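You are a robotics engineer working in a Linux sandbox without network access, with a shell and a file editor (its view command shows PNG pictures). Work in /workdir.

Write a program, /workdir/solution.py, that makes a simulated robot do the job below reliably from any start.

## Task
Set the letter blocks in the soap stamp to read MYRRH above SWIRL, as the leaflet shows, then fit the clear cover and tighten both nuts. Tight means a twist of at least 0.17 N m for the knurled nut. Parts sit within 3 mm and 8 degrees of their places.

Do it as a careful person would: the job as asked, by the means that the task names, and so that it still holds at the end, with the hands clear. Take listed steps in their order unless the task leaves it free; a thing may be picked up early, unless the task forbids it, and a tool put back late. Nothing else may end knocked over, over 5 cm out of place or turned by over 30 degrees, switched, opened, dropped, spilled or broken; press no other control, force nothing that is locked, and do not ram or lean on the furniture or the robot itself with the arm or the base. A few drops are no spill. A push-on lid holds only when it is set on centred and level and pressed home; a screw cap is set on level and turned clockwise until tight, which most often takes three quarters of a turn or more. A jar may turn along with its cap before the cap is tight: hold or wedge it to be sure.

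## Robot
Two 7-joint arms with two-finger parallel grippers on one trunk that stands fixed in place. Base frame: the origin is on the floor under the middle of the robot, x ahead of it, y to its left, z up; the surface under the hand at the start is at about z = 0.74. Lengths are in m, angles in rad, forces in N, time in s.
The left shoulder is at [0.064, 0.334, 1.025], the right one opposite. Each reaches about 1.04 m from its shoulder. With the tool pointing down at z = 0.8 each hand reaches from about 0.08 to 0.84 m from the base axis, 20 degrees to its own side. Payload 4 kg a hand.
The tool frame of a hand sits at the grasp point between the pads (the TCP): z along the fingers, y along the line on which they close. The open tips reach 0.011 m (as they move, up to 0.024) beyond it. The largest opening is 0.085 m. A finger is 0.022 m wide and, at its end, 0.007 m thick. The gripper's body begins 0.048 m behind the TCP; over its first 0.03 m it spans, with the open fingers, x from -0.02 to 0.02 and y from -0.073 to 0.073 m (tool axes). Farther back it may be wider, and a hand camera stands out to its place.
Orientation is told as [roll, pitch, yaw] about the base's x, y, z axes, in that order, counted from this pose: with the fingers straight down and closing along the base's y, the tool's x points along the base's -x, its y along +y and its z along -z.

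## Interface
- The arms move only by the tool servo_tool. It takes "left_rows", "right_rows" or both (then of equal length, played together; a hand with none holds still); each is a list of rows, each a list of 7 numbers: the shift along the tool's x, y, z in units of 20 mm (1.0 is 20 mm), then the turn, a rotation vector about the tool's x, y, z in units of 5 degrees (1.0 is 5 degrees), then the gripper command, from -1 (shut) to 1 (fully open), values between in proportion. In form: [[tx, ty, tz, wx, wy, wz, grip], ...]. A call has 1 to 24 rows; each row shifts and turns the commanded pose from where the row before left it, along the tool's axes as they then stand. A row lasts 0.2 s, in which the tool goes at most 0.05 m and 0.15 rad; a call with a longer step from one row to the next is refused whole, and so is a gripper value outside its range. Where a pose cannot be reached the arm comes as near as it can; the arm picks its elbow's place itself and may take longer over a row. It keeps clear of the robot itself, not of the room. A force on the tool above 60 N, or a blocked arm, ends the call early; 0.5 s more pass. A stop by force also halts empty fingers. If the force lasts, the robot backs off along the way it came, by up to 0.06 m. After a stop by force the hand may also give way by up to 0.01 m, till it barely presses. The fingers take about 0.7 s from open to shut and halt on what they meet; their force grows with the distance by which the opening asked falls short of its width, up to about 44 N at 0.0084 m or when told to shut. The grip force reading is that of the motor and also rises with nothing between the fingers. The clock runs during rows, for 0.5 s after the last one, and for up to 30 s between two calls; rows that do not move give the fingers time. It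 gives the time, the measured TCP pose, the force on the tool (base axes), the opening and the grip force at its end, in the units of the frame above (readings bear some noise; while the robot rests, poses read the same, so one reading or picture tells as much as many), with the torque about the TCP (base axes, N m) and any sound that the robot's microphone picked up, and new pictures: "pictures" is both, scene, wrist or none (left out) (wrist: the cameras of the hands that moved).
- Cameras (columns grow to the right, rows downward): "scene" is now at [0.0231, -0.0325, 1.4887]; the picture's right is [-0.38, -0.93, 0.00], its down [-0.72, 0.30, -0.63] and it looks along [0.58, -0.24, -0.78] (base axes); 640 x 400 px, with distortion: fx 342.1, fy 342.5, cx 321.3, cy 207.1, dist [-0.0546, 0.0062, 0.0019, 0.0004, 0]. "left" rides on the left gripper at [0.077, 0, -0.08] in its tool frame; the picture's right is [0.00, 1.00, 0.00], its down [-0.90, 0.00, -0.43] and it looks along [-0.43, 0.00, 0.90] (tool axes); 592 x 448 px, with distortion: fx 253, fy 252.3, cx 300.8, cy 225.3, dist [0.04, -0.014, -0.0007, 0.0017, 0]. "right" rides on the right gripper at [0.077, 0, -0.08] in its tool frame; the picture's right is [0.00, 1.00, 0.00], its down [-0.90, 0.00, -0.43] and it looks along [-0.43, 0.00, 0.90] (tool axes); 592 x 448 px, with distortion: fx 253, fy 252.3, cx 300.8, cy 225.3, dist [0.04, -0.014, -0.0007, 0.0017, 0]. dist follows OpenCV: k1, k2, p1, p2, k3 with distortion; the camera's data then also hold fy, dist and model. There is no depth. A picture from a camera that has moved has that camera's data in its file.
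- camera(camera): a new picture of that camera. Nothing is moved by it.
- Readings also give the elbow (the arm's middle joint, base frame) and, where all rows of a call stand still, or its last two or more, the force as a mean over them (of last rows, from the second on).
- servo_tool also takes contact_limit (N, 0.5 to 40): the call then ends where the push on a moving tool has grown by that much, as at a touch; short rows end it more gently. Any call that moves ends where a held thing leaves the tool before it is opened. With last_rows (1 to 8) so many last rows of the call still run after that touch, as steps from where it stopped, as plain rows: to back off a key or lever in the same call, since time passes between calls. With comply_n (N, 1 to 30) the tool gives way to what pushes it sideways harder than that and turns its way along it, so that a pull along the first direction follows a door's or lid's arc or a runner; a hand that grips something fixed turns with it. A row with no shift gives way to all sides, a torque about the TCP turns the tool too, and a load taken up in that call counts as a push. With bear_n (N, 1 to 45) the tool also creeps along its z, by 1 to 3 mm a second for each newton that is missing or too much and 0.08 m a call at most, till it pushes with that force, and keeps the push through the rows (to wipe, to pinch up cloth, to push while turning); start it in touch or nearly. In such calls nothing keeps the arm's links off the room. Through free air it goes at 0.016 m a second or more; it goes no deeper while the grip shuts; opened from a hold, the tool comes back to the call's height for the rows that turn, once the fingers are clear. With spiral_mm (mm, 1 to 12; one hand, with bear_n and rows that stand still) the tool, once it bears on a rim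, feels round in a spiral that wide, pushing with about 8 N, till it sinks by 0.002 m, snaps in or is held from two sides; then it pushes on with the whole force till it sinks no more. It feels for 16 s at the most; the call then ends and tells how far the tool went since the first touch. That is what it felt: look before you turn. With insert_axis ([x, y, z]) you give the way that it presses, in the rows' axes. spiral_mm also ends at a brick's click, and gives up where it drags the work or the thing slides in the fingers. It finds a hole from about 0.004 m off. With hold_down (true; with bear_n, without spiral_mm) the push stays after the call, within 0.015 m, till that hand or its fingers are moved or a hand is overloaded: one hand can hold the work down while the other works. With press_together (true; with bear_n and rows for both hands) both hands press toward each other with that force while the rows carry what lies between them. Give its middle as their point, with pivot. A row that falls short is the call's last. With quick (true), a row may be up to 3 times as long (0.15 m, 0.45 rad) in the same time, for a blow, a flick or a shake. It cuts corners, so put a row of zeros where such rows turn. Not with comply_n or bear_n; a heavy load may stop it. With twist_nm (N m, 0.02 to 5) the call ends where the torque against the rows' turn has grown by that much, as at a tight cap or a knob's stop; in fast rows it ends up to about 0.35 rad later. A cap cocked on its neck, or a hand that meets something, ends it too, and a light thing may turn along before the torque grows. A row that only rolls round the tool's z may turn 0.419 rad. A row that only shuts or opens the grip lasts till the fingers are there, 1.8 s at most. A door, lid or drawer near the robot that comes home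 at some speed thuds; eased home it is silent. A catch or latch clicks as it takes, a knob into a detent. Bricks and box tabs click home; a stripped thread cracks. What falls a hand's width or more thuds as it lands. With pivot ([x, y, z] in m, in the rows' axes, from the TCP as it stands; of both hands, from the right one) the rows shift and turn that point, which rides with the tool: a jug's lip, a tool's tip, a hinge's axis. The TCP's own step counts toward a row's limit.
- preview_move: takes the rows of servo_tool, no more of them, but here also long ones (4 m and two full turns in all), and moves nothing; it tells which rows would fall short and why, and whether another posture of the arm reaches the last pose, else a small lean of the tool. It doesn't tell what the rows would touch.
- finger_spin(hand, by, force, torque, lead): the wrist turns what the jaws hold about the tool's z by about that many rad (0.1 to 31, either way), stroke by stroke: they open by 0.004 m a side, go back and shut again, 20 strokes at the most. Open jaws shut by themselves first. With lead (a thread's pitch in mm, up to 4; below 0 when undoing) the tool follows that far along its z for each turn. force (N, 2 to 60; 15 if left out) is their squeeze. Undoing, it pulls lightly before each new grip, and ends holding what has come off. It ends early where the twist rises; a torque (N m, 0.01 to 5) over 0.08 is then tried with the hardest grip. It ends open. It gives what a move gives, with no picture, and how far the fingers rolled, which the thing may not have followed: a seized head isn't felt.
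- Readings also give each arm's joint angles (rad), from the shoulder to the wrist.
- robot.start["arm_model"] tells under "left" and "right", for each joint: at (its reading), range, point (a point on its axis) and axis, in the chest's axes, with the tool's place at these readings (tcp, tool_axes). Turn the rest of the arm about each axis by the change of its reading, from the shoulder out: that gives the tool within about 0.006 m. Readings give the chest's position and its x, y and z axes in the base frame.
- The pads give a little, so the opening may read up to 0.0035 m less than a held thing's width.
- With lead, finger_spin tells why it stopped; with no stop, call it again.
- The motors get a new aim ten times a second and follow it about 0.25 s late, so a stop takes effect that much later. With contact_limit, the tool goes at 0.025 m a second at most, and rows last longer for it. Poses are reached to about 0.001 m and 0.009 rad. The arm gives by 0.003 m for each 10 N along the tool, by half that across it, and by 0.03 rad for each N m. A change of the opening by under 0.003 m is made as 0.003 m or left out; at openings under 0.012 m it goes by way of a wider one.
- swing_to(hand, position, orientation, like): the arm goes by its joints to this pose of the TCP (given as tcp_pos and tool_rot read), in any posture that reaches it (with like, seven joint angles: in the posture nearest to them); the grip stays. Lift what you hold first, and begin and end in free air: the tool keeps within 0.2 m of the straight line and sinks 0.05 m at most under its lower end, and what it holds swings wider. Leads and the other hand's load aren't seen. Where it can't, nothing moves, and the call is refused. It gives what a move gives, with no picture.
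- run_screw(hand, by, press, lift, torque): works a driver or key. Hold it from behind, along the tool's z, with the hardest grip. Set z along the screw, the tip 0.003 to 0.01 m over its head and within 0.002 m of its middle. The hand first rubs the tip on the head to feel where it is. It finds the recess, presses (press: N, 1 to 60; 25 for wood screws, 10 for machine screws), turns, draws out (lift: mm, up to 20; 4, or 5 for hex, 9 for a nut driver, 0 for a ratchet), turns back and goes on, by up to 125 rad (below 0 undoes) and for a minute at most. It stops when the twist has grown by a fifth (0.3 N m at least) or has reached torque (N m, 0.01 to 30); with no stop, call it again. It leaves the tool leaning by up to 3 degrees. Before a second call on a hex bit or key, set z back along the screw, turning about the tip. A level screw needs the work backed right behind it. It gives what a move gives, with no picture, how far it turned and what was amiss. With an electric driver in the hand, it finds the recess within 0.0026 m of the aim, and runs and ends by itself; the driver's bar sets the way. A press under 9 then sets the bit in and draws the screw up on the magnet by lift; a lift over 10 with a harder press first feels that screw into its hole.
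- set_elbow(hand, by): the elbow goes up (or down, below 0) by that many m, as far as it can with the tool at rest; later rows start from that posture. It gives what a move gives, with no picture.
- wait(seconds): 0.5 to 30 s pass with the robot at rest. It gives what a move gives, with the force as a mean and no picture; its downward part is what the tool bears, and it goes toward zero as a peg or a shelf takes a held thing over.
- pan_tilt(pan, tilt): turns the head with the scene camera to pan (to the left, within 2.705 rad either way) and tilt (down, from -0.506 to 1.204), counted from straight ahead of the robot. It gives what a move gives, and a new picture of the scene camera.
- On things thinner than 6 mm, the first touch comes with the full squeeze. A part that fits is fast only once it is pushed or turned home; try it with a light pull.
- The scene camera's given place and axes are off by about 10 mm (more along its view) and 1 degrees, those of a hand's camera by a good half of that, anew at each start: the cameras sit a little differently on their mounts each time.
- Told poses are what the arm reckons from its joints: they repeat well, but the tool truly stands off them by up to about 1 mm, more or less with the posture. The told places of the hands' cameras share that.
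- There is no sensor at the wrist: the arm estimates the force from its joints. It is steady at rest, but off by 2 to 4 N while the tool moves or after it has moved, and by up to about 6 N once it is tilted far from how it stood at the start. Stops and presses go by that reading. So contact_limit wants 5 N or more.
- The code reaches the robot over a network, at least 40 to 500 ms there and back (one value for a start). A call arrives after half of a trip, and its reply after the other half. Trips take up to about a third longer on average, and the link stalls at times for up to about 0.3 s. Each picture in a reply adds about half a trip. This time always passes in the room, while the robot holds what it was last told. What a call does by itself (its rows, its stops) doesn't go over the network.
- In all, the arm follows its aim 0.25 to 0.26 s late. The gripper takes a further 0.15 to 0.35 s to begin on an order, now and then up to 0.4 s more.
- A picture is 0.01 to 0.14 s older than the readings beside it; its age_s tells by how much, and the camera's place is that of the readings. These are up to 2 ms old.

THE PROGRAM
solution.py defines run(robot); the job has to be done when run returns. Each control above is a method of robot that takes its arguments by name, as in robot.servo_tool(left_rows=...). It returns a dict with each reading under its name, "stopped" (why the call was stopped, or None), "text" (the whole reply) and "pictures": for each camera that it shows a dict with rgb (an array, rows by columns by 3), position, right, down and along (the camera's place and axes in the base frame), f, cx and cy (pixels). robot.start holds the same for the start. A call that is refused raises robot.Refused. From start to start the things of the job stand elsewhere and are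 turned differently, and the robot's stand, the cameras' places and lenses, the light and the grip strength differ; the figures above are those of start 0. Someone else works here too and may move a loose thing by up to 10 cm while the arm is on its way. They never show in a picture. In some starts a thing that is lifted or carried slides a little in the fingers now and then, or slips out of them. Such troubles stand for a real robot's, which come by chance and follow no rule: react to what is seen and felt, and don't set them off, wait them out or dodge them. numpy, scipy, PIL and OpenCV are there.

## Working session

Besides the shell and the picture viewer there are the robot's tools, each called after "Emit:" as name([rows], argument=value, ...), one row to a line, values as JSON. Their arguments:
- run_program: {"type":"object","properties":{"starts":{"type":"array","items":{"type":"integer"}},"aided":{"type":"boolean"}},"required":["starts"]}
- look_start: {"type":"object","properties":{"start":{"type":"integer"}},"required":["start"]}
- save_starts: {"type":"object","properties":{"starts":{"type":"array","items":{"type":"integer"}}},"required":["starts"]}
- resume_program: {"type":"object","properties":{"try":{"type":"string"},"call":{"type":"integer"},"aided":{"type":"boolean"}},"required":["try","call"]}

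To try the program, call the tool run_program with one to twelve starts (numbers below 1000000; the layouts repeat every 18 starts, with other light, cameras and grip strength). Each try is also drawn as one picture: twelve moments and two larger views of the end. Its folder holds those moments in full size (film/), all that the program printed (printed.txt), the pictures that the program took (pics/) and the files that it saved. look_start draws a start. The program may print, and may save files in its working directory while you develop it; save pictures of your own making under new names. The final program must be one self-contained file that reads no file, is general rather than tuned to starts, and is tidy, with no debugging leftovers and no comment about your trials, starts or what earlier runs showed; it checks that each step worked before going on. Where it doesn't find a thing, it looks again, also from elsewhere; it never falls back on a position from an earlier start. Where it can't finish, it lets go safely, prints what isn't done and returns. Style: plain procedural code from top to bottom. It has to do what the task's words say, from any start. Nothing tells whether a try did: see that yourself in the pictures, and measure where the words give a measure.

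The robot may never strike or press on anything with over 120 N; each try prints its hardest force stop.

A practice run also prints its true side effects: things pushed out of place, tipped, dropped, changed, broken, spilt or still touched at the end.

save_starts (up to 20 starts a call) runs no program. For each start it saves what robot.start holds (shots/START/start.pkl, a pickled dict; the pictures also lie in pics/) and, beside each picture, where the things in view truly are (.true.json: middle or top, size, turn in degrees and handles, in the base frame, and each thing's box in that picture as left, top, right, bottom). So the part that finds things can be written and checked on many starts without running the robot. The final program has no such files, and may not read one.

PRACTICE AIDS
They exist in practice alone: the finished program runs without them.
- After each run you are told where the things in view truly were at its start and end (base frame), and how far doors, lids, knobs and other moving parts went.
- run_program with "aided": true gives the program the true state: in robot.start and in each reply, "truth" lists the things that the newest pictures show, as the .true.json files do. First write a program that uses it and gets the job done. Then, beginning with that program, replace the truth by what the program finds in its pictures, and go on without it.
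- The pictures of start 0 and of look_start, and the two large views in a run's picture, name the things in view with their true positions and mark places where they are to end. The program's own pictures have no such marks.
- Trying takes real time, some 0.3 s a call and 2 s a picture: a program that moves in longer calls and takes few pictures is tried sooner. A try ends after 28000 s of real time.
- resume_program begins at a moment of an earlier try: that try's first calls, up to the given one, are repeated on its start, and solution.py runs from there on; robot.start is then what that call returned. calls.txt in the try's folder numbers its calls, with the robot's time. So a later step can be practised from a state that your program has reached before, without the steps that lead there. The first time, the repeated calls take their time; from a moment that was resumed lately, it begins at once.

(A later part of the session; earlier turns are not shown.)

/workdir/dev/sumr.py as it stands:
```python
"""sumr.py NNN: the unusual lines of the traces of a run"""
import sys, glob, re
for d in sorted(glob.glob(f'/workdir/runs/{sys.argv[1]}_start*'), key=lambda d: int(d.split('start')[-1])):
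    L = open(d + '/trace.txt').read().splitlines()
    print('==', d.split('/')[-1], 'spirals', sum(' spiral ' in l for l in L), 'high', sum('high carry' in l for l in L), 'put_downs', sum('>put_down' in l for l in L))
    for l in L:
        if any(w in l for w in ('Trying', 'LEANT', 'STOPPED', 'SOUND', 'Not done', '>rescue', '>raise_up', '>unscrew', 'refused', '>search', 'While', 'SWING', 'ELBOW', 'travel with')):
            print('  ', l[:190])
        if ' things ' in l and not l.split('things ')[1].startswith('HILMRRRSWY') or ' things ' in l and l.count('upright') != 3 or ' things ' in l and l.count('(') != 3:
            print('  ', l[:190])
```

Emit:
run_program(starts=[71001,83452,91237,104729,150331,271828,314159,404040,577215,662607,866025,999331])

```text
start 71001: the program ran to its end; ended at 1078 s after 334 calls; force stops 0; side effects: none; picture: runs/073_start71001/film.png
truly, at the start (base frame, m): stamp body middle [0.368, -0.115, 0.768], turned -113.0 degrees; letter m block middle [0.6, -0.272, 0.754], turned 94.0 degrees; letter y block middle [0.566, -0.627, 0.754], turned 127.0 degrees; letter r block middle [0.65, -0.197, 0.754], turned 169.0 degrees; letter r block middle [0.545, -0.185, 0.754], turned 163.0 degrees; letter h block middle [0.427, 0.026, 0.754], turned 77.0 degrees; letter s block middle [0.554, -0.312, 0.754], turned -68.0 degrees; letter w block middle [0.707, -0.521, 0.754], turned 127.0 degrees; letter i block middle [0.673, -0.277, 0.754], turned -32.0 degrees; letter r block middle [0.389, -0.583, 0.754], turned 105.0 degrees; letter l block middle [0.477, -0.061, 0.754], turned -67.0 degrees; stamp cover middle [0.391, -0.411, 0.755], turned -105.0 degrees; knurled nut middle [0.587, -0.221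, 0.748], turned 117.0 degrees; knurled nut middle [0.469, -0.22, 0.748], turned -69.0 degrees; letter n block middle [0.56, -0.068, 0.759], turned -90.0 degrees; letter o block middle [0.56, -0.114, 0.759], turned -90.0 degrees
truly, at the end (base frame, m): stamp body middle [0.386, -0.22, 0.768], turned -90.0 degrees; letter m block middle [0.404, -0.187, 0.76], turned -90.0 degrees; letter y block middle [0.404, -0.204, 0.76], turned -90.0 degrees; letter r block middle [0.404, -0.236, 0.76], turned -90.0 degrees; letter r block middle [0.404, -0.22, 0.76], turned -90.0 degrees; letter h block middle [0.403, -0.253, 0.76], turned -90.0 degrees; letter s block middle [0.368, -0.187, 0.76], turned -90.0 degrees; letter w block middle [0.368, -0.203, 0.76], turned -90.0 degrees; letter i block middle [0.368, -0.22, 0.76], turned -90.0 degrees; letter r block middle [0.368, -0.237, 0.76], turned -90.0 degrees; letter l block middle [0.367, -0.253, 0.76], turned -90.0 degrees; stamp cover middle [0.386, -0.22, 0.79], turned -90.0 degrees; knurled nut middle [0.385, -0.278, 0.791], turned -113.0 degrees; knurled nut middle [0.386, -0.162, 0.791], turned -74.0 degrees; spacer ring middle [0.496, 0.22, 0.745], turned -90.0 degrees; letter u block middle [0.56, -0.432, 0.759], turned -90.0 degrees
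176 Trying again to set R in socket 4: the part slipped out of the fingers.
757 Trying again to tighten nut 2: the fingers did not close on the part as they should.
780 Trying again to tighten nut 2: the part slipped out of the fingers.
1070 Done: the stamp reads MYRRH above SWIRL, the cover is on and both nuts are tight.

start 83452: the program ran to its end; ended at 1107 s after 370 calls; force stops 0; side effects: none; picture: runs/073_start83452/film.png
truly, at the start (base frame, m): stamp body middle [0.538, -0.408, 0.768], turned -90.0 degrees; letter m block middle [0.421, -0.211, 0.754], turned -12.0 degrees; letter y block middle [0.456, -0.539, 0.754], turned -124.0 degrees; letter r block middle [0.405, -0.727, 0.754], turned -15.0 degrees; letter r block middle [0.454, -0.432, 0.754], turned -84.0 degrees; letter h block middle [0.697, -0.243, 0.754], turned -39.0 degrees; letter s block middle [0.532, -0.719, 0.749], turned -57.0 degrees; letter w block middle [0.672, -0.638, 0.754], turned -43.0 degrees; letter i block middle [0.471, -0.111, 0.754], turned -46.0 degrees; letter r block middle [0.724, -0.668, 0.754], turned -72.0 degrees; letter l block middle [0.431, -0.322, 0.754], turned -95.0 degrees; stamp cover middle [0.646, -0.403, 0.755], turned -92.0 degrees; knurled nut middle [0.634, -0.054, 0.748], turned -70.0 degrees; knurled nut middle [0.69, -0.709, 0.748], turned -101.0 degrees; letter u block middle [0.548, -0.578, 0.759], turned -93.0 degrees; letter t block middle [0.551, -0.532, 0.759], turned -93.0 degrees
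truly, at the end (base frame, m): stamp body middle [0.386, -0.219, 0.768], turned -90.0 degrees; letter m block middle [0.404, -0.186, 0.76], turned -90.0 degrees; letter y block middle [0.404, -0.202, 0.76], turned -90.0 degrees; letter r block middle [0.368, -0.235, 0.76], turned -90.0 degrees; letter r block middle [0.404, -0.218, 0.76], turned -90.0 degrees; letter h block middle [0.404, -0.252, 0.76], turned -90.0 degrees; letter s block middle [0.368, -0.186, 0.76], turned -90.0 degrees; letter w block middle [0.368, -0.202, 0.76], turned -90.0 degrees; letter i block middle [0.368, -0.219, 0.76], turned -90.0 degrees; letter r block middle [0.404, -0.235, 0.76], turned -90.0 degrees; letter l block middle [0.368, -0.252, 0.76], turned -89.0 degrees; stamp cover middle [0.386, -0.219, 0.79], turned -90.0 degrees; knurled nut middle [0.386, -0.161, 0.791], turned -77.0 degrees; knurled nut middle [0.386, -0.277, 0.791], turned 164.0 degrees; dish slat middle [0.508, 0.42, 0.744], turned -87.0 degrees; letter t block middle [0.551, -0.532, 0.759], turned -93.0 degrees
1100 Done: the stamp reads MYRRH above SWIRL, the cover is on and both nuts are tight.

start 91237: the program ran to its end; ended at 1051 s after 332 calls; force stops 0; side effects: none; picture: runs/073_start91237/film.png
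truly, at the start (base frame, m): stamp body middle [0.435, -0.223, 0.768], turned -132.0 degrees; letter m block middle [0.747, -0.009, 0.754], turned -26.0 degrees; letter y block middle [0.461, -0.47, 0.754], turned 32.0 degrees; letter r block middle [0.494, -0.345, 0.754], turned 176.0 degrees; letter r block middle [0.721, -0.457, 0.754], turned -68.0 degrees; letter h block middle [0.791, -0.002, 0.754], turned -150.0 degrees; letter s block middle [0.635, -0.587, 0.754], turned -60.0 degrees; letter w block middle [0.494, -0.533, 0.754], turned -146.0 degrees; letter i block middle [0.537, -0.287, 0.754], turned 15.0 degrees; letter r block middle [0.496, -0.062, 0.754], turned -61.0 degrees; letter l block middle [0.708, -0.033, 0.754], turned -131.0 degrees; stamp cover middle [0.637, -0.245, 0.755], turned 47.0 degrees; knurled nut middle [0.421, -0.059, 0.748], turned 130.0 degrees; knurled nut middle [0.692, -0.371, 0.748], turned 115.0 degrees; letter u block middle [0.56, -0.432, 0.759], turned -90.0 degrees; letter n block middle [0.56, -0.068, 0.759], turned -90.0 degrees
truly, at the end (base frame, m): stamp body middle [0.385, -0.219, 0.768], turned -90.0 degrees; letter m block middle [0.403, -0.186, 0.76], turned -90.0 degrees; letter y block middle [0.403, -0.203, 0.76], turned -90.0 degrees; letter r block middle [0.403, -0.219, 0.76], turned -90.0 degrees; letter r block middle [0.366, -0.236, 0.76], turned -90.0 degrees; letter h block middle [0.402, -0.252, 0.76], turned -90.0 degrees; letter s block middle [0.367, -0.186, 0.76], turned -90.0 degrees; letter w block middle [0.367, -0.202, 0.76], turned -90.0 degrees; letter i block middle [0.367, -0.219, 0.76], turned -91.0 degrees; letter r block middle [0.402, -0.236, 0.76], turned -90.0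 degrees; letter l block middle [0.366, -0.252, 0.76], turned -90.0 degrees; stamp cover middle [0.385, -0.218, 0.79], turned 90.0 degrees; knurled nut middle [0.385, -0.161, 0.791], turned 124.0 degrees; knurled nut middle [0.385, -0.277, 0.791], turned -72.0 degrees; spacer ring middle [0.496, 0.22, 0.745], turned -90.0 degrees; letter u block middle [0.56, -0.432, 0.759], turned -90.0 degrees
254 Trying again to set H in socket 5: the fingers did not close on the part as they should.
1043 Done: the stamp reads MYRRH above SWIRL, the cover is on and both nuts are tight.

start 104729: the program ran to its end; ended at 1116 s after 342 calls; force stops 0; side effects: none; picture: runs/073_start104729/film.png
truly, at the start (base frame, m): stamp body middle [0.617, -0.432, 0.768], turned -21.0 degrees; letter m block middle [0.5, -0.124, 0.754], turned 118.0 degrees; letter y block middle [0.478, -0.67, 0.754], turned 57.0 degrees; letter r block middle [0.782, -0.545, 0.754], turned -7.0 degrees; letter r block middle [0.751, -0.375, 0.754], turned -14.0 degrees; letter h block middle [0.726, -0.268, 0.754], turned -163.0 degrees; letter s block middle [0.565, -0.749, 0.754], turned 135.0 degrees; letter w block middle [0.703, -0.754, 0.754], turned 6.0 degrees; letter i block middle [0.768, -0.284, 0.754], turned 131.0 degrees; letter r block middle [0.445, -0.362, 0.754], turned -34.0 degrees; letter l block middle [0.609, -0.041, 0.754], turned 79.0 degrees; stamp cover middle [0.426, -0.221, 0.755], turned -25.0 degrees; knurled nut middle [0.555, -0.035, 0.748], turned -34.0 degrees; knurled nut middle [0.451, -0.552, 0.748], turned -102.0 degrees; spacer ring middle [0.541, 0.013, 0.745], turned -90.0 degrees; spacer ring middle [0.546, 0.07, 0.745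], turned -90.0 degrees
truly, at the end (base frame, m): stamp body middle [0.385, -0.221, 0.768], turned 90.0 degrees; letter m block middle [0.403, -0.187, 0.76], turned -90.0 degrees; letter y block middle [0.403, -0.204, 0.76], turned -90.0 degrees; letter r block middle [0.367, -0.237, 0.76], turned -90.0 degrees; letter r block middle [0.403, -0.22, 0.76], turned -90.0 degrees; letter h block middle [0.403, -0.253, 0.76], turned -90.0 degrees; letter s block middle [0.367, -0.188, 0.76], turned -91.0 degrees; letter w block middle [0.367, -0.204, 0.76], turned -90.0 degrees; letter i block middle [0.367, -0.22, 0.76], turned -90.0 degrees; letter r block middle [0.403, -0.237, 0.76], turned -90.0 degrees; letter l block middle [0.367, -0.253, 0.76], turned -90.0 degrees; stamp cover middle [0.385, -0.221, 0.79], turned 90.0 degrees; knurled nut middle [0.385, -0.163, 0.791], turned -39.0 degrees; knurled nut middle [0.385, -0.279, 0.791], turned 73.0 degrees; dish slat middle [0.558, 0.42, 0.744], turned -87.0 degrees; letter t block middle [0.61, -0.536, 0.759], turned -90.0 degrees
1108 Done: the stamp reads MYRRH above SWIRL, the cover is on and both nuts are tight.

start 150331: the program ran to its end; ended at 1186 s after 335 calls; force stops 0; side effects: none; picture: runs/073_start150331/film.png
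truly, at the start (base frame, m): stamp body middle [0.435, -0.223, 0.768], turned -132.0 degrees; letter m block middle [0.747, -0.009, 0.754], turned -26.0 degrees; letter y block middle [0.461, -0.469, 0.754], turned 32.0 degrees; letter r block middle [0.494, -0.345, 0.754], turned 176.0 degrees; letter r block middle [0.721, -0.457, 0.754], turned -68.0 degrees; letter h block middle [0.791, -0.002, 0.754], turned -150.0 degrees; letter s block middle [0.635, -0.587, 0.754], turned -60.0 degrees; letter w block middle [0.494, -0.533, 0.754], turned -146.0 degrees; letter i block middle [0.537, -0.287, 0.754], turned 15.0 degrees; letter r block middle [0.496, -0.062, 0.754], turned -61.0 degrees; letter l block middle [0.708, -0.033, 0.754], turned -131.0 degrees; stamp cover middle [0.637, -0.244, 0.755], turned 47.0 degrees; knurled nut middle [0.421, -0.059, 0.748], turned 130.0 degrees; knurled nut middle [0.692, -0.37, 0.748], turned 115.0 degrees; dowelled rail middle [0.578, 0.37, 0.799], turned -90.0 degrees; dish slat middle [0.508, 0.57, 0.744], turned -87.0 degrees
truly, at the end (base frame, m): stamp body middle [0.384, -0.219, 0.768], turned -96.0 degrees; letter m block middle [0.405, -0.189, 0.76], turned -96.0 degrees; letter y block middle [0.404, -0.205, 0.76], turned -96.0 degrees; letter r block middle [0.402, -0.221, 0.76], turned -97.0 degrees; letter r block middle [0.365, -0.233, 0.76], turned -96.0 degrees; letter h block middle [0.398, -0.254, 0.76], turned -96.0 degrees; letter s block middle [0.37, -0.185, 0.76], turned -96.0 degrees; letter w block middle [0.368, -0.201, 0.76], turned -96.0 degrees; letter i block middle [0.367, -0.217, 0.76], turned -96.0 degrees; letter r block middle [0.4, -0.238, 0.76], turned -97.0 degrees; letter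 l block middle [0.363, -0.25, 0.76], turned -96.0 degrees; stamp cover middle [0.384, -0.219, 0.79], turned 84.0 degrees; knurled nut middle [0.391, -0.161, 0.791], turned 125.0 degrees; knurled nut middle [0.378, -0.277, 0.791], turned -81.0 degrees; spacer ring middle [0.496, 0.22, 0.745], turned -90.0 degrees; letter u block middle [0.56, -0.432, 0.759], turned -90.0 degrees
111 Trying again to set M in socket 1: the fingers did not close on the part as they should.
1178 Done: the stamp reads MYRRH above SWIRL, the cover is on and both nuts are tight.

start 271828: the program ran to its end; ended at 1062 s after 342 calls; force stops 0; side effects: none; picture: runs/073_start271828/film.png
truly, at the start (base frame, m): stamp body middle [0.668, -0.226, 0.768], turned -85.0 degrees; letter m block middle [0.661, 0.082, 0.754], turned -22.0 degrees; letter y block middle [0.573, -0.256, 0.754], turned 165.0 degrees; letter r block middle [0.84, -0.175, 0.754], turned -127.0 degrees; letter r block middle [0.553, -0.171, 0.754], turned 179.0 degrees; letter h block middle [0.529, 0.062, 0.754], turned -170.0 degrees; letter s block middle [0.602, -0.425, 0.754], turned 49.0 degrees; letter w block middle [0.544, -0.463, 0.754], turned 46.0 degrees; letter i block middle [0.655, -0.337, 0.754], turned -153.0 degrees; letter r block middle [0.718, -0.593, 0.754], turned 27.0 degrees; letter l block middle [0.773, -0.082, 0.754], turned -64.0 degrees; stamp cover middle [0.763, -0.25, 0.755], turned -87.0 degrees; knurled nut middle [0.476, -0.057, 0.748], turned 168.0 degrees; knurled nut middle [0.847, -0.096, 0.748], turned -94.0 degrees; letter u block middle [0.66, -0.432, 0.759], turned -90.0 degrees; letter t block middle [0.66, -0.386, 0.759], turned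 -90.0 degrees
truly, at the end (base frame, m): stamp body middle [0.388, -0.219, 0.768], turned -89.0 degrees; letter m block middle [0.405, -0.187, 0.76], turned -90.0 degrees; letter y block middle [0.405, -0.203, 0.76], turned -89.0 degrees; letter r block middle [0.405, -0.236, 0.76], turned -89.0 degrees; letter r block middle [0.405, -0.219, 0.76], turned -89.0 degrees; letter h block middle [0.406, -0.253, 0.76], turned -90.0 degrees; letter s block middle [0.369, -0.187, 0.76], turned -89.0 degrees; letter w block middle [0.369, -0.203, 0.76], turned -89.0 degrees; letter i block middle [0.37, -0.22, 0.76], turned -89.0 degrees; letter r block middle [0.37, -0.236, 0.76], turned -89.0 degrees; letter l block middle [0.37, -0.253, 0.76], turned -89.0 degrees; stamp cover middle [0.387, -0.219, 0.79], turned -89.0 degrees; knurled nut middle [0.387, -0.161, 0.791], turned 167.0 degrees; knurled nut middle [0.388, -0.277, 0.791], turned 81.0 degrees; fresh bar of swirled soap middle [0.12, -0.646, 0.966], turned 180.0 degrees; spacer ring middle [0.596, 0.22, 0.745], turned -90.0 degrees
1055 Done: the stamp reads MYRRH above SWIRL, the cover is on and both nuts are tight.

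start 314159: the program ran to its end; ended at 1117 s after 341 calls; force stops 0; side effects: none; picture: runs/073_start314159/film.png
truly, at the start (base frame, m): stamp body middle [0.617, -0.432, 0.768], turned -21.0 degrees; letter m block middle [0.5, -0.124, 0.754], turned 118.0 degrees; letter y block middle [0.478, -0.671, 0.754], turned 57.0 degrees; letter r block middle [0.782, -0.546, 0.754], turned -7.0 degrees; letter r block middle [0.751, -0.375, 0.754], turned -14.0 degrees; letter h block middle [0.726, -0.268, 0.754], turned -163.0 degrees; letter s block middle [0.565, -0.749, 0.754], turned 135.0 degrees; letter w block middle [0.703, -0.755, 0.754], turned 6.0 degrees; letter i block middle [0.768, -0.284, 0.754], turned 131.0 degrees; letter r block middle [0.445, -0.362, 0.754], turned -34.0 degrees; letter l block middle [0.609, -0.041, 0.754], turned 79.0 degrees; stamp cover middle [0.426, -0.221, 0.755], turned -25.0 degrees; knurled nut middle [0.555, -0.035, 0.748], turned -35.0 degrees; knurled nut middle [0.451, -0.552, 0.748], turned -102.0 degrees; spacer ring middle [0.541, 0.013, 0.745], turned -90.0 degrees; spacer ring middle [0.546, 0.07, 0.745], turned -90.0 degrees
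truly, at the end (base frame, m): stamp body middle [0.385, -0.22, 0.768], turned 90.0 degrees; letter m block middle [0.403, -0.187, 0.76], turned -90.0 degrees; letter y block middle [0.402, -0.204, 0.76], turned -90.0 degrees; letter r block middle [0.366, -0.236, 0.76], turned -90.0 degrees; letter r block middle [0.402, -0.22, 0.76], turned -90.0 degrees; letter h block middle [0.402, -0.253, 0.76], turned -90.0 degrees; letter s block middle [0.367, -0.187, 0.76], turned -90.0 degrees; letter w block middle [0.366, -0.203, 0.76], turned -90.0 degrees; letter i block middle [0.367, -0.22, 0.76], turned -90.0 degrees; letter r block middle [0.402, -0.237, 0.76], turned -90.0 degrees; letter l block middle [0.366, -0.253, 0.76], turned -90.0 degrees; stamp cover middle [0.384, -0.221, 0.79], turned 90.0 degrees; knurled nut middle [0.385, -0.162, 0.791], turned -40.0 degrees; knurled nut middle [0.385, -0.278, 0.791], turned 74.0 degrees; dish slat middle [0.558, 0.42, 0.744], turned -88.0 degrees; letter t block middle [0.61, -0.536, 0.759], turned -90.0 degrees
1109 Done: the stamp reads MYRRH above SWIRL, the cover is on and both nuts are tight.

start 404040: the program ran to its end; ended at 1068 s after 298 calls; force stops 0; side effects: none; picture: runs/073_start404040/film.png
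truly, at the start (base frame, m): stamp body middle [0.437, -0.246, 0.768], turned 141.0 degrees; letter m block middle [0.46, -0.078, 0.754], turned 164.0 degrees; letter y block middle [0.591, -0.595, 0.754], turned 87.0 degrees; letter r block middle [0.609, -0.167, 0.754], turned 164.0 degrees; letter r block middle [0.571, -0.637, 0.754], turned -77.0 degrees; letter h block middle [0.521, 0.076, 0.754], turned -120.0 degrees; letter s block middle [0.464, -0.543, 0.754], turned 67.0 degrees; letter w block middle [0.488, -0.348, 0.754], turned -166.0 degrees; letter i block middle [0.682, -0.173, 0.754], turned 156.0 degrees; letter r block middle [0.666, -0.463, 0.754], turned 66.0 degrees; letter l block middle [0.513, -0.093, 0.754], turned 15.0 degrees; stamp cover middle [0.64, -0.26, 0.755], turned 18.0 degrees; knurled nut middle [0.691, -0.116, 0.748], turned 64.0 degrees; knurled nut middle [0.713, -0.447, 0.748], turned -63.0 degrees; letter n block middle [0.56, -0.068, 0.759], turned -90.0 degrees; letter o block middle [0.56, -0.114, 0.759], turned -90.0 degrees
truly, at the end (base frame, m): stamp body middle [0.385, -0.22, 0.768], turned -90.0 degrees; letter m block middle [0.403, -0.187, 0.76], turned -90.0 degrees; letter y block middle [0.403, -0.203, 0.76], turned -90.0 degrees; letter r block middle [0.403, -0.22, 0.76], turned -90.0 degrees; letter r block middle [0.367, -0.236, 0.76], turned -90.0 degrees; letter h block middle [0.403, -0.252, 0.76], turned -90.0 degrees; letter s block middle [0.367, -0.187, 0.76], turned -91.0 degrees; letter w block middle [0.367, -0.203, 0.76], turned -91.0 degrees; letter i block middle [0.367, -0.219, 0.76], turned -90.0 degrees; letter r block middle [0.403, -0.236, 0.76], turned -90.0 degrees;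 letter l block middle [0.367, -0.252, 0.76], turned -90.0 degrees; stamp cover middle [0.385, -0.219, 0.79], turned 90.0 degrees; knurled nut middle [0.385, -0.162, 0.791], turned 61.0 degrees; knurled nut middle [0.384, -0.278, 0.791], turned 110.0 degrees; spacer ring middle [0.496, 0.22, 0.745], turned -90.0 degrees; letter u block middle [0.56, -0.432, 0.759], turned -90.0 degrees
1060 Done: the stamp reads MYRRH above SWIRL, the cover is on and both nuts are tight.

start 577215: the program ran to its end; ended at 1033 s after 312 calls; force stops 0; side effects: none; picture: runs/073_start577215/film.png
truly, at the start (base frame, m): stamp body middle [0.368, -0.115, 0.768], turned -113.0 degrees; letter m block middle [0.6, -0.272, 0.754], turned 94.0 degrees; letter y block middle [0.566, -0.627, 0.754], turned 127.0 degrees; letter r block middle [0.65, -0.197, 0.754], turned 169.0 degrees; letter r block middle [0.545, -0.185, 0.754], turned 163.0 degrees; letter h block middle [0.427, 0.026, 0.754], turned 77.0 degrees; letter s block middle [0.554, -0.312, 0.754], turned -68.0 degrees; letter w block middle [0.707, -0.521, 0.754], turned 127.0 degrees; letter i block middle [0.673, -0.277, 0.754], turned -32.0 degrees; letter r block middle [0.389, -0.583, 0.754], turned 105.0 degrees; letter l block middle [0.477, -0.061, 0.754], turned -67.0 degrees; stamp cover middle [0.391, -0.411, 0.755], turned -105.0 degrees; knurled nut middle [0.587, -0.221, 0.748], turned 117.0 degrees; knurled nut middle [0.469, -0.22, 0.748], turned -69.0 degrees; letter u block middle [0.56, -0.432, 0.759], turned -90.0 degrees; letter holder middle [0.588, -0.455, 0.748], turned -90.0 degrees
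truly, at the end (base frame, m): stamp body middle [0.385, -0.22, 0.768], turned -90.0 degrees; letter m block middle [0.402, -0.187, 0.76], turned -90.0 degrees; letter y block middle [0.403, -0.203, 0.76], turned -90.0 degrees; letter r block middle [0.403, -0.236, 0.76], turned -90.0 degrees; letter r block middle [0.403, -0.22, 0.76], turned -89.0 degrees; letter h block middle [0.403, -0.252, 0.76], turned -90.0 degrees; letter s block middle [0.366, -0.187, 0.76], turned -90.0 degrees; letter w block middle [0.367, -0.204, 0.76], turned -90.0 degrees; letter i block middle [0.367, -0.22, 0.76], turned -90.0 degrees; letter r block middle [0.367, -0.237, 0.76], turned -90.0 degrees; letter l block middle [0.367, -0.253, 0.76], turned -90.0 degrees; stamp cover middle [0.385, -0.219, 0.79], turned -90.0 degrees; knurled nut middle [0.385, -0.278, 0.791], turned -72.0 degrees; knurled nut middle [0.385, -0.162, 0.791], turned -82.0 degrees; spacer ring middle [0.496, 0.22, 0.745], turned -90.0 degrees; letter u block middle [0.56, -0.432, 0.759], turned -90.0 degrees
87 Trying again to set M in socket 1: the fingers did not close on the part as they should.
1025 Done: the stamp reads MYRRH above SWIRL, the cover is on and both nuts are tight.

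start 662607: the program ran to its end; ended at 1024 s after 296 calls; force stops 0; side effects: none; picture: runs/073_start662607/film.png
truly, at the start (base frame, m): stamp body middle [0.368, -0.115, 0.768], turned -113.0 degrees; letter m block middle [0.6, -0.272, 0.754], turned 94.0 degrees; letter y block middle [0.566, -0.627, 0.754], turned 127.0 degrees; letter r block middle [0.65, -0.197, 0.754], turned 169.0 degrees; letter r block middle [0.545, -0.185, 0.754], turned 163.0 degrees; letter h block middle [0.427, 0.026, 0.754], turned 77.0 degrees; letter s block middle [0.554, -0.312, 0.754], turned -68.0 degrees; letter w block middle [0.707, -0.521, 0.754], turned 127.0 degrees; letter i block middle [0.673, -0.277, 0.754], turned -32.0 degrees; letter r block middle [0.389, -0.583, 0.754], turned 105.0 degrees; letter l block middle [0.477, -0.061, 0.754], turned -67.0 degrees; stamp cover middle [0.391, -0.411, 0.755], turned -105.0 degrees; knurled nut middle [0.587, -0.221, 0.748], turned 117.0 degrees; knurled nut middle [0.469, -0.22, 0.748], turned -69.0 degrees; letter u block middle [0.56, -0.432, 0.759], turned -90.0 degrees; letter n block middle [0.56, -0.068, 0.759], turned -90.0 degrees
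truly, at the end (base frame, m): stamp body middle [0.386, -0.219, 0.768], turned -90.0 degrees; letter m block middle [0.404, -0.187, 0.76], turned -90.0 degrees; letter y block middle [0.404, -0.203, 0.76], turned -90.0 degrees; letter r block middle [0.404, -0.236, 0.76], turned -90.0 degrees; letter r block middle [0.404, -0.219, 0.76], turned -90.0 degrees; letter h block middle [0.404, -0.252, 0.76], turned -90.0 degrees; letter s block middle [0.368, -0.186, 0.76], turned -90.0 degrees; letter w block middle [0.368, -0.203, 0.76], turned -90.0 degrees; letter i block middle [0.368, -0.219, 0.76], turned -90.0 degrees; letter r block middle [0.368, -0.236, 0.76], turned -90.0 degrees; letter l block middle [0.368, -0.252, 0.76], turned -90.0 degrees; stamp cover middle [0.387, -0.219, 0.79], turned -90.0 degrees; knurled nut middle [0.386, -0.277, 0.791], turned -74.0 degrees; knurled nut middle [0.386, -0.161, 0.791], turned -71.0 degrees; spacer ring middle [0.496, 0.22, 0.745], turned -90.0 degrees; letter u block middle [0.56, -0.432, 0.759], turned -90.0 degrees
1016 Done: the stamp reads MYRRH above SWIRL, the cover is on and both nuts are tight.

start 866025: the program ran to its end; ended at 978 s after 297 calls; force stops 0; side effects: none; picture: runs/073_start866025/film.png
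truly, at the start (base frame, m): stamp body middle [0.368, -0.115, 0.768], turned -113.0 degrees; letter m block middle [0.6, -0.271, 0.754], turned 94.0 degrees; letter y block middle [0.566, -0.627, 0.754], turned 127.0 degrees; letter r block middle [0.65, -0.197, 0.754], turned 169.0 degrees; letter r block middle [0.545, -0.185, 0.754], turned 163.0 degrees; letter h block middle [0.427, 0.026, 0.754], turned 77.0 degrees; letter s block middle [0.555, -0.312, 0.754], turned -68.0 degrees; letter w block middle [0.707, -0.521, 0.754], turned 127.0 degrees; letter i block middle [0.673, -0.277, 0.754], turned -32.0 degrees; letter r block middle [0.389, -0.582, 0.754], turned 105.0 degrees; letter l block middle [0.477, -0.061, 0.754], turned -67.0 degrees; stamp cover middle [0.391, -0.411, 0.755], turned -105.0 degrees; knurled nut middle [0.587, -0.221, 0.748], turned 117.0 degrees; knurled nut middle [0.469, -0.22, 0.748], turned -69.0 degrees; letter u block middle [0.56, -0.432, 0.759], turned -90.0 degrees; letter holder middle [0.588, -0.455, 0.748], turned -90.0 degrees
truly, at the end (base frame, m): stamp body middle [0.385, -0.22, 0.768], turned -91.0 degrees; letter m block middle [0.403, -0.188, 0.76], turned -91.0 degrees; letter y block middle [0.403, -0.204, 0.76], turned -91.0 degrees; letter r block middle [0.403, -0.237, 0.76], turned -91.0 degrees; letter r block middle [0.403, -0.221, 0.76], turned -91.0 degrees; letter h block middle [0.403, -0.253, 0.76], turned -91.0 degrees; letter s block middle [0.367, -0.187, 0.76], turned -91.0 degrees; letter w block middle [0.368, -0.204, 0.76], turned -91.0 degrees; letter i block middle [0.367, -0.22, 0.76], turned -91.0 degrees; letter r block middle [0.367, -0.237, 0.76], turned -91.0 degrees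; letter l block middle [0.367, -0.253, 0.76], turned -91.0 degrees; stamp cover middle [0.386, -0.22, 0.79], turned -91.0 degrees; knurled nut middle [0.384, -0.278, 0.791], turned -77.0 degrees; knurled nut middle [0.386, -0.162, 0.791], turned -74.0 degrees; spacer ring middle [0.496, 0.22, 0.745], turned -90.0 degrees; letter u block middle [0.56, -0.432, 0.759], turned -90.0 degrees
970 Done: the stamp reads MYRRH above SWIRL, the cover is on and both nuts are tight.

start 999331: the program ran to its end; ended at 1051 s after 323 calls; force stops 0; side effects: none; picture: runs/073_start999331/film.png
truly, at the start (base frame, m): stamp body middle [0.538, -0.41, 0.768], turned -93.0 degrees; letter m block middle [0.412, -0.401, 0.754], turned 171.0 degrees; letter y block middle [0.364, -0.527, 0.754], turned 115.0 degrees; letter r block middle [0.684, -0.531, 0.754], turned 165.0 degrees; letter r block middle [0.621, -0.726, 0.754], turned 71.0 degrees; letter h block middle [0.541, -0.064, 0.754], turned -36.0 degrees; letter s block middle [0.447, -0.364, 0.754], turned -31.0 degrees; letter w block middle [0.618, -0.482, 0.754], turned 144.0 degrees; letter i block middle [0.407, -0.36, 0.754], turned 49.0 degrees; letter r block middle [0.627, -0.372, 0.754], turned -164.0 degrees; letter l block middle [0.477, -0.242, 0.754], turned -172.0 degrees; stamp cover middle [0.703, -0.296, 0.755], turned 76.0 degrees; knurled nut middle [0.792, -0.148, 0.748], turned 61.0 degrees; knurled nut middle [0.353, -0.589, 0.748], turned -28.0 degrees; letter t block middle [0.56, -0.536, 0.759], turned -90.0 degrees; letter u block middle [0.56, -0.582, 0.759], turned -90.0 degrees
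truly, at the end (base frame, m): stamp body middle [0.386, -0.22, 0.768], turned -90.0 degrees; letter m block middle [0.403, -0.188, 0.76], turned -90.0 degrees; letter y block middle [0.404, -0.203, 0.76], turned -90.0 degrees; letter r block middle [0.404, -0.237, 0.76], turned -90.0 degrees; letter r block middle [0.368, -0.237, 0.76], turned -90.0 degrees; letter h block middle [0.404, -0.253, 0.76], turned -90.0 degrees; letter s block middle [0.368, -0.187, 0.76], turned -90.0 degrees; letter w block middle [0.368, -0.203, 0.76], turned -90.0 degrees; letter i block middle [0.368, -0.22, 0.76], turned -90.0 degrees; letter r block middle [0.404, -0.22, 0.76], turned -90.0 degrees; letter l block middle [0.368, -0.253, 0.76], turned -90.0 degrees; stamp cover middle [0.386, -0.22, 0.79], turned 90.0 degrees; knurled nut middle [0.386, -0.278, 0.791], turned -91.0 degrees; knurled nut middle [0.386, -0.162, 0.791], turned -30.0 degrees; dish slat middle [0.508, 0.42, 0.744], turned -88.0 degrees; dowelled rail middle [0.578, 0.22, 0.799], turned -90.0 degrees
1045 Done: the stamp reads MYRRH above SWIRL, the cover is on and both nuts are tight.
```

```bash
cd /workdir && python3 dev/final.py && cmp solution.py dev/clean_072.py && wc -l solution.py && python3 dev/sumr.py 073 | head -80
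```

```text
2040 lines
2039 solution.py
== 073_start71001 spirals 1 high 0 put_downs 2
     172.0 STOPPED stopped in row 18 (right hand): the held thing left the tool; the commanded pose is now the measured one [0.4671, -0.1728, 0.8019]
     176.2 Trying again to set R in socket 4: the part slipped out of the fingers.
     180.7 >search ('find_stamp', array([ 0.368, -0.116,  0.758]))
     756.8 Trying again to tighten nut 2: the fingers did not close on the part as they should.
     761.6 >search ('find_stamp', array([ 0.385, -0.22 ,  0.758]))
     775.3 STOPPED stopped in row 21 (right hand): the held thing left the tool; the commanded pose is now the measured one [0.4426, -0.3052, 0.8182]
     780.3 Trying again to tighten nut 2: the part slipped out of the fingers.
     786.7 >search ('find_stamp', array([ 0.385, -0.221,  0.758]))
== 073_start83452 spirals 1 high 0 put_downs 7
      68.3 things HILMRRRWY AENOTU [('nut', 'upright'), ('cover', 'upright'), ('nut', 'upright'), ('block', 'face')]
      68.3 >raise_up block  face [ 0.5268 -0.7227  0.749 ] -147 s0.96
     111.5 >raise_up block  face [ 0.4042 -0.5186  0.749 ] 91 s0.98
     132.1 >raise_up block  face [ 0.4049 -0.5196  0.749 ] 89 s0.98
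== 073_start91237 spirals 0 high 0 put_downs 4
     254.3 Trying again to set H in socket 5: the fingers did not close on the part as they should.
     261.2 >search ('find_stamp', array([ 0.434, -0.222,  0.758]))
== 073_start104729 spirals 2 high 0 put_downs 5
== 073_start150331 spirals 0 high 0 put_downs 4
     111.3 Trying again to set M in socket 1: the fingers did not close on the part as they should.
     117.8 >search ('find_stamp', array([ 0.434, -0.223,  0.758]))
== 073_start271828 spirals 2 high 0 put_downs 6
== 073_start314159 spirals 3 high 0 put_downs 5
== 073_start404040 spirals 2 high 0 put_downs 2
== 073_start577215 spirals 2 high 0 put_downs 2
      87.2 Trying again to set M in socket 1: the fingers did not close on the part as they should.
      95.1 >search ('find_stamp', array([ 0.367, -0.115,  0.758]))
== 073_start662607 spirals 1 high 0 put_downs 2
== 073_start866025 spirals 2 high 0 put_downs 2
== 073_start999331 spirals 1 high 0 put_downs 4
```

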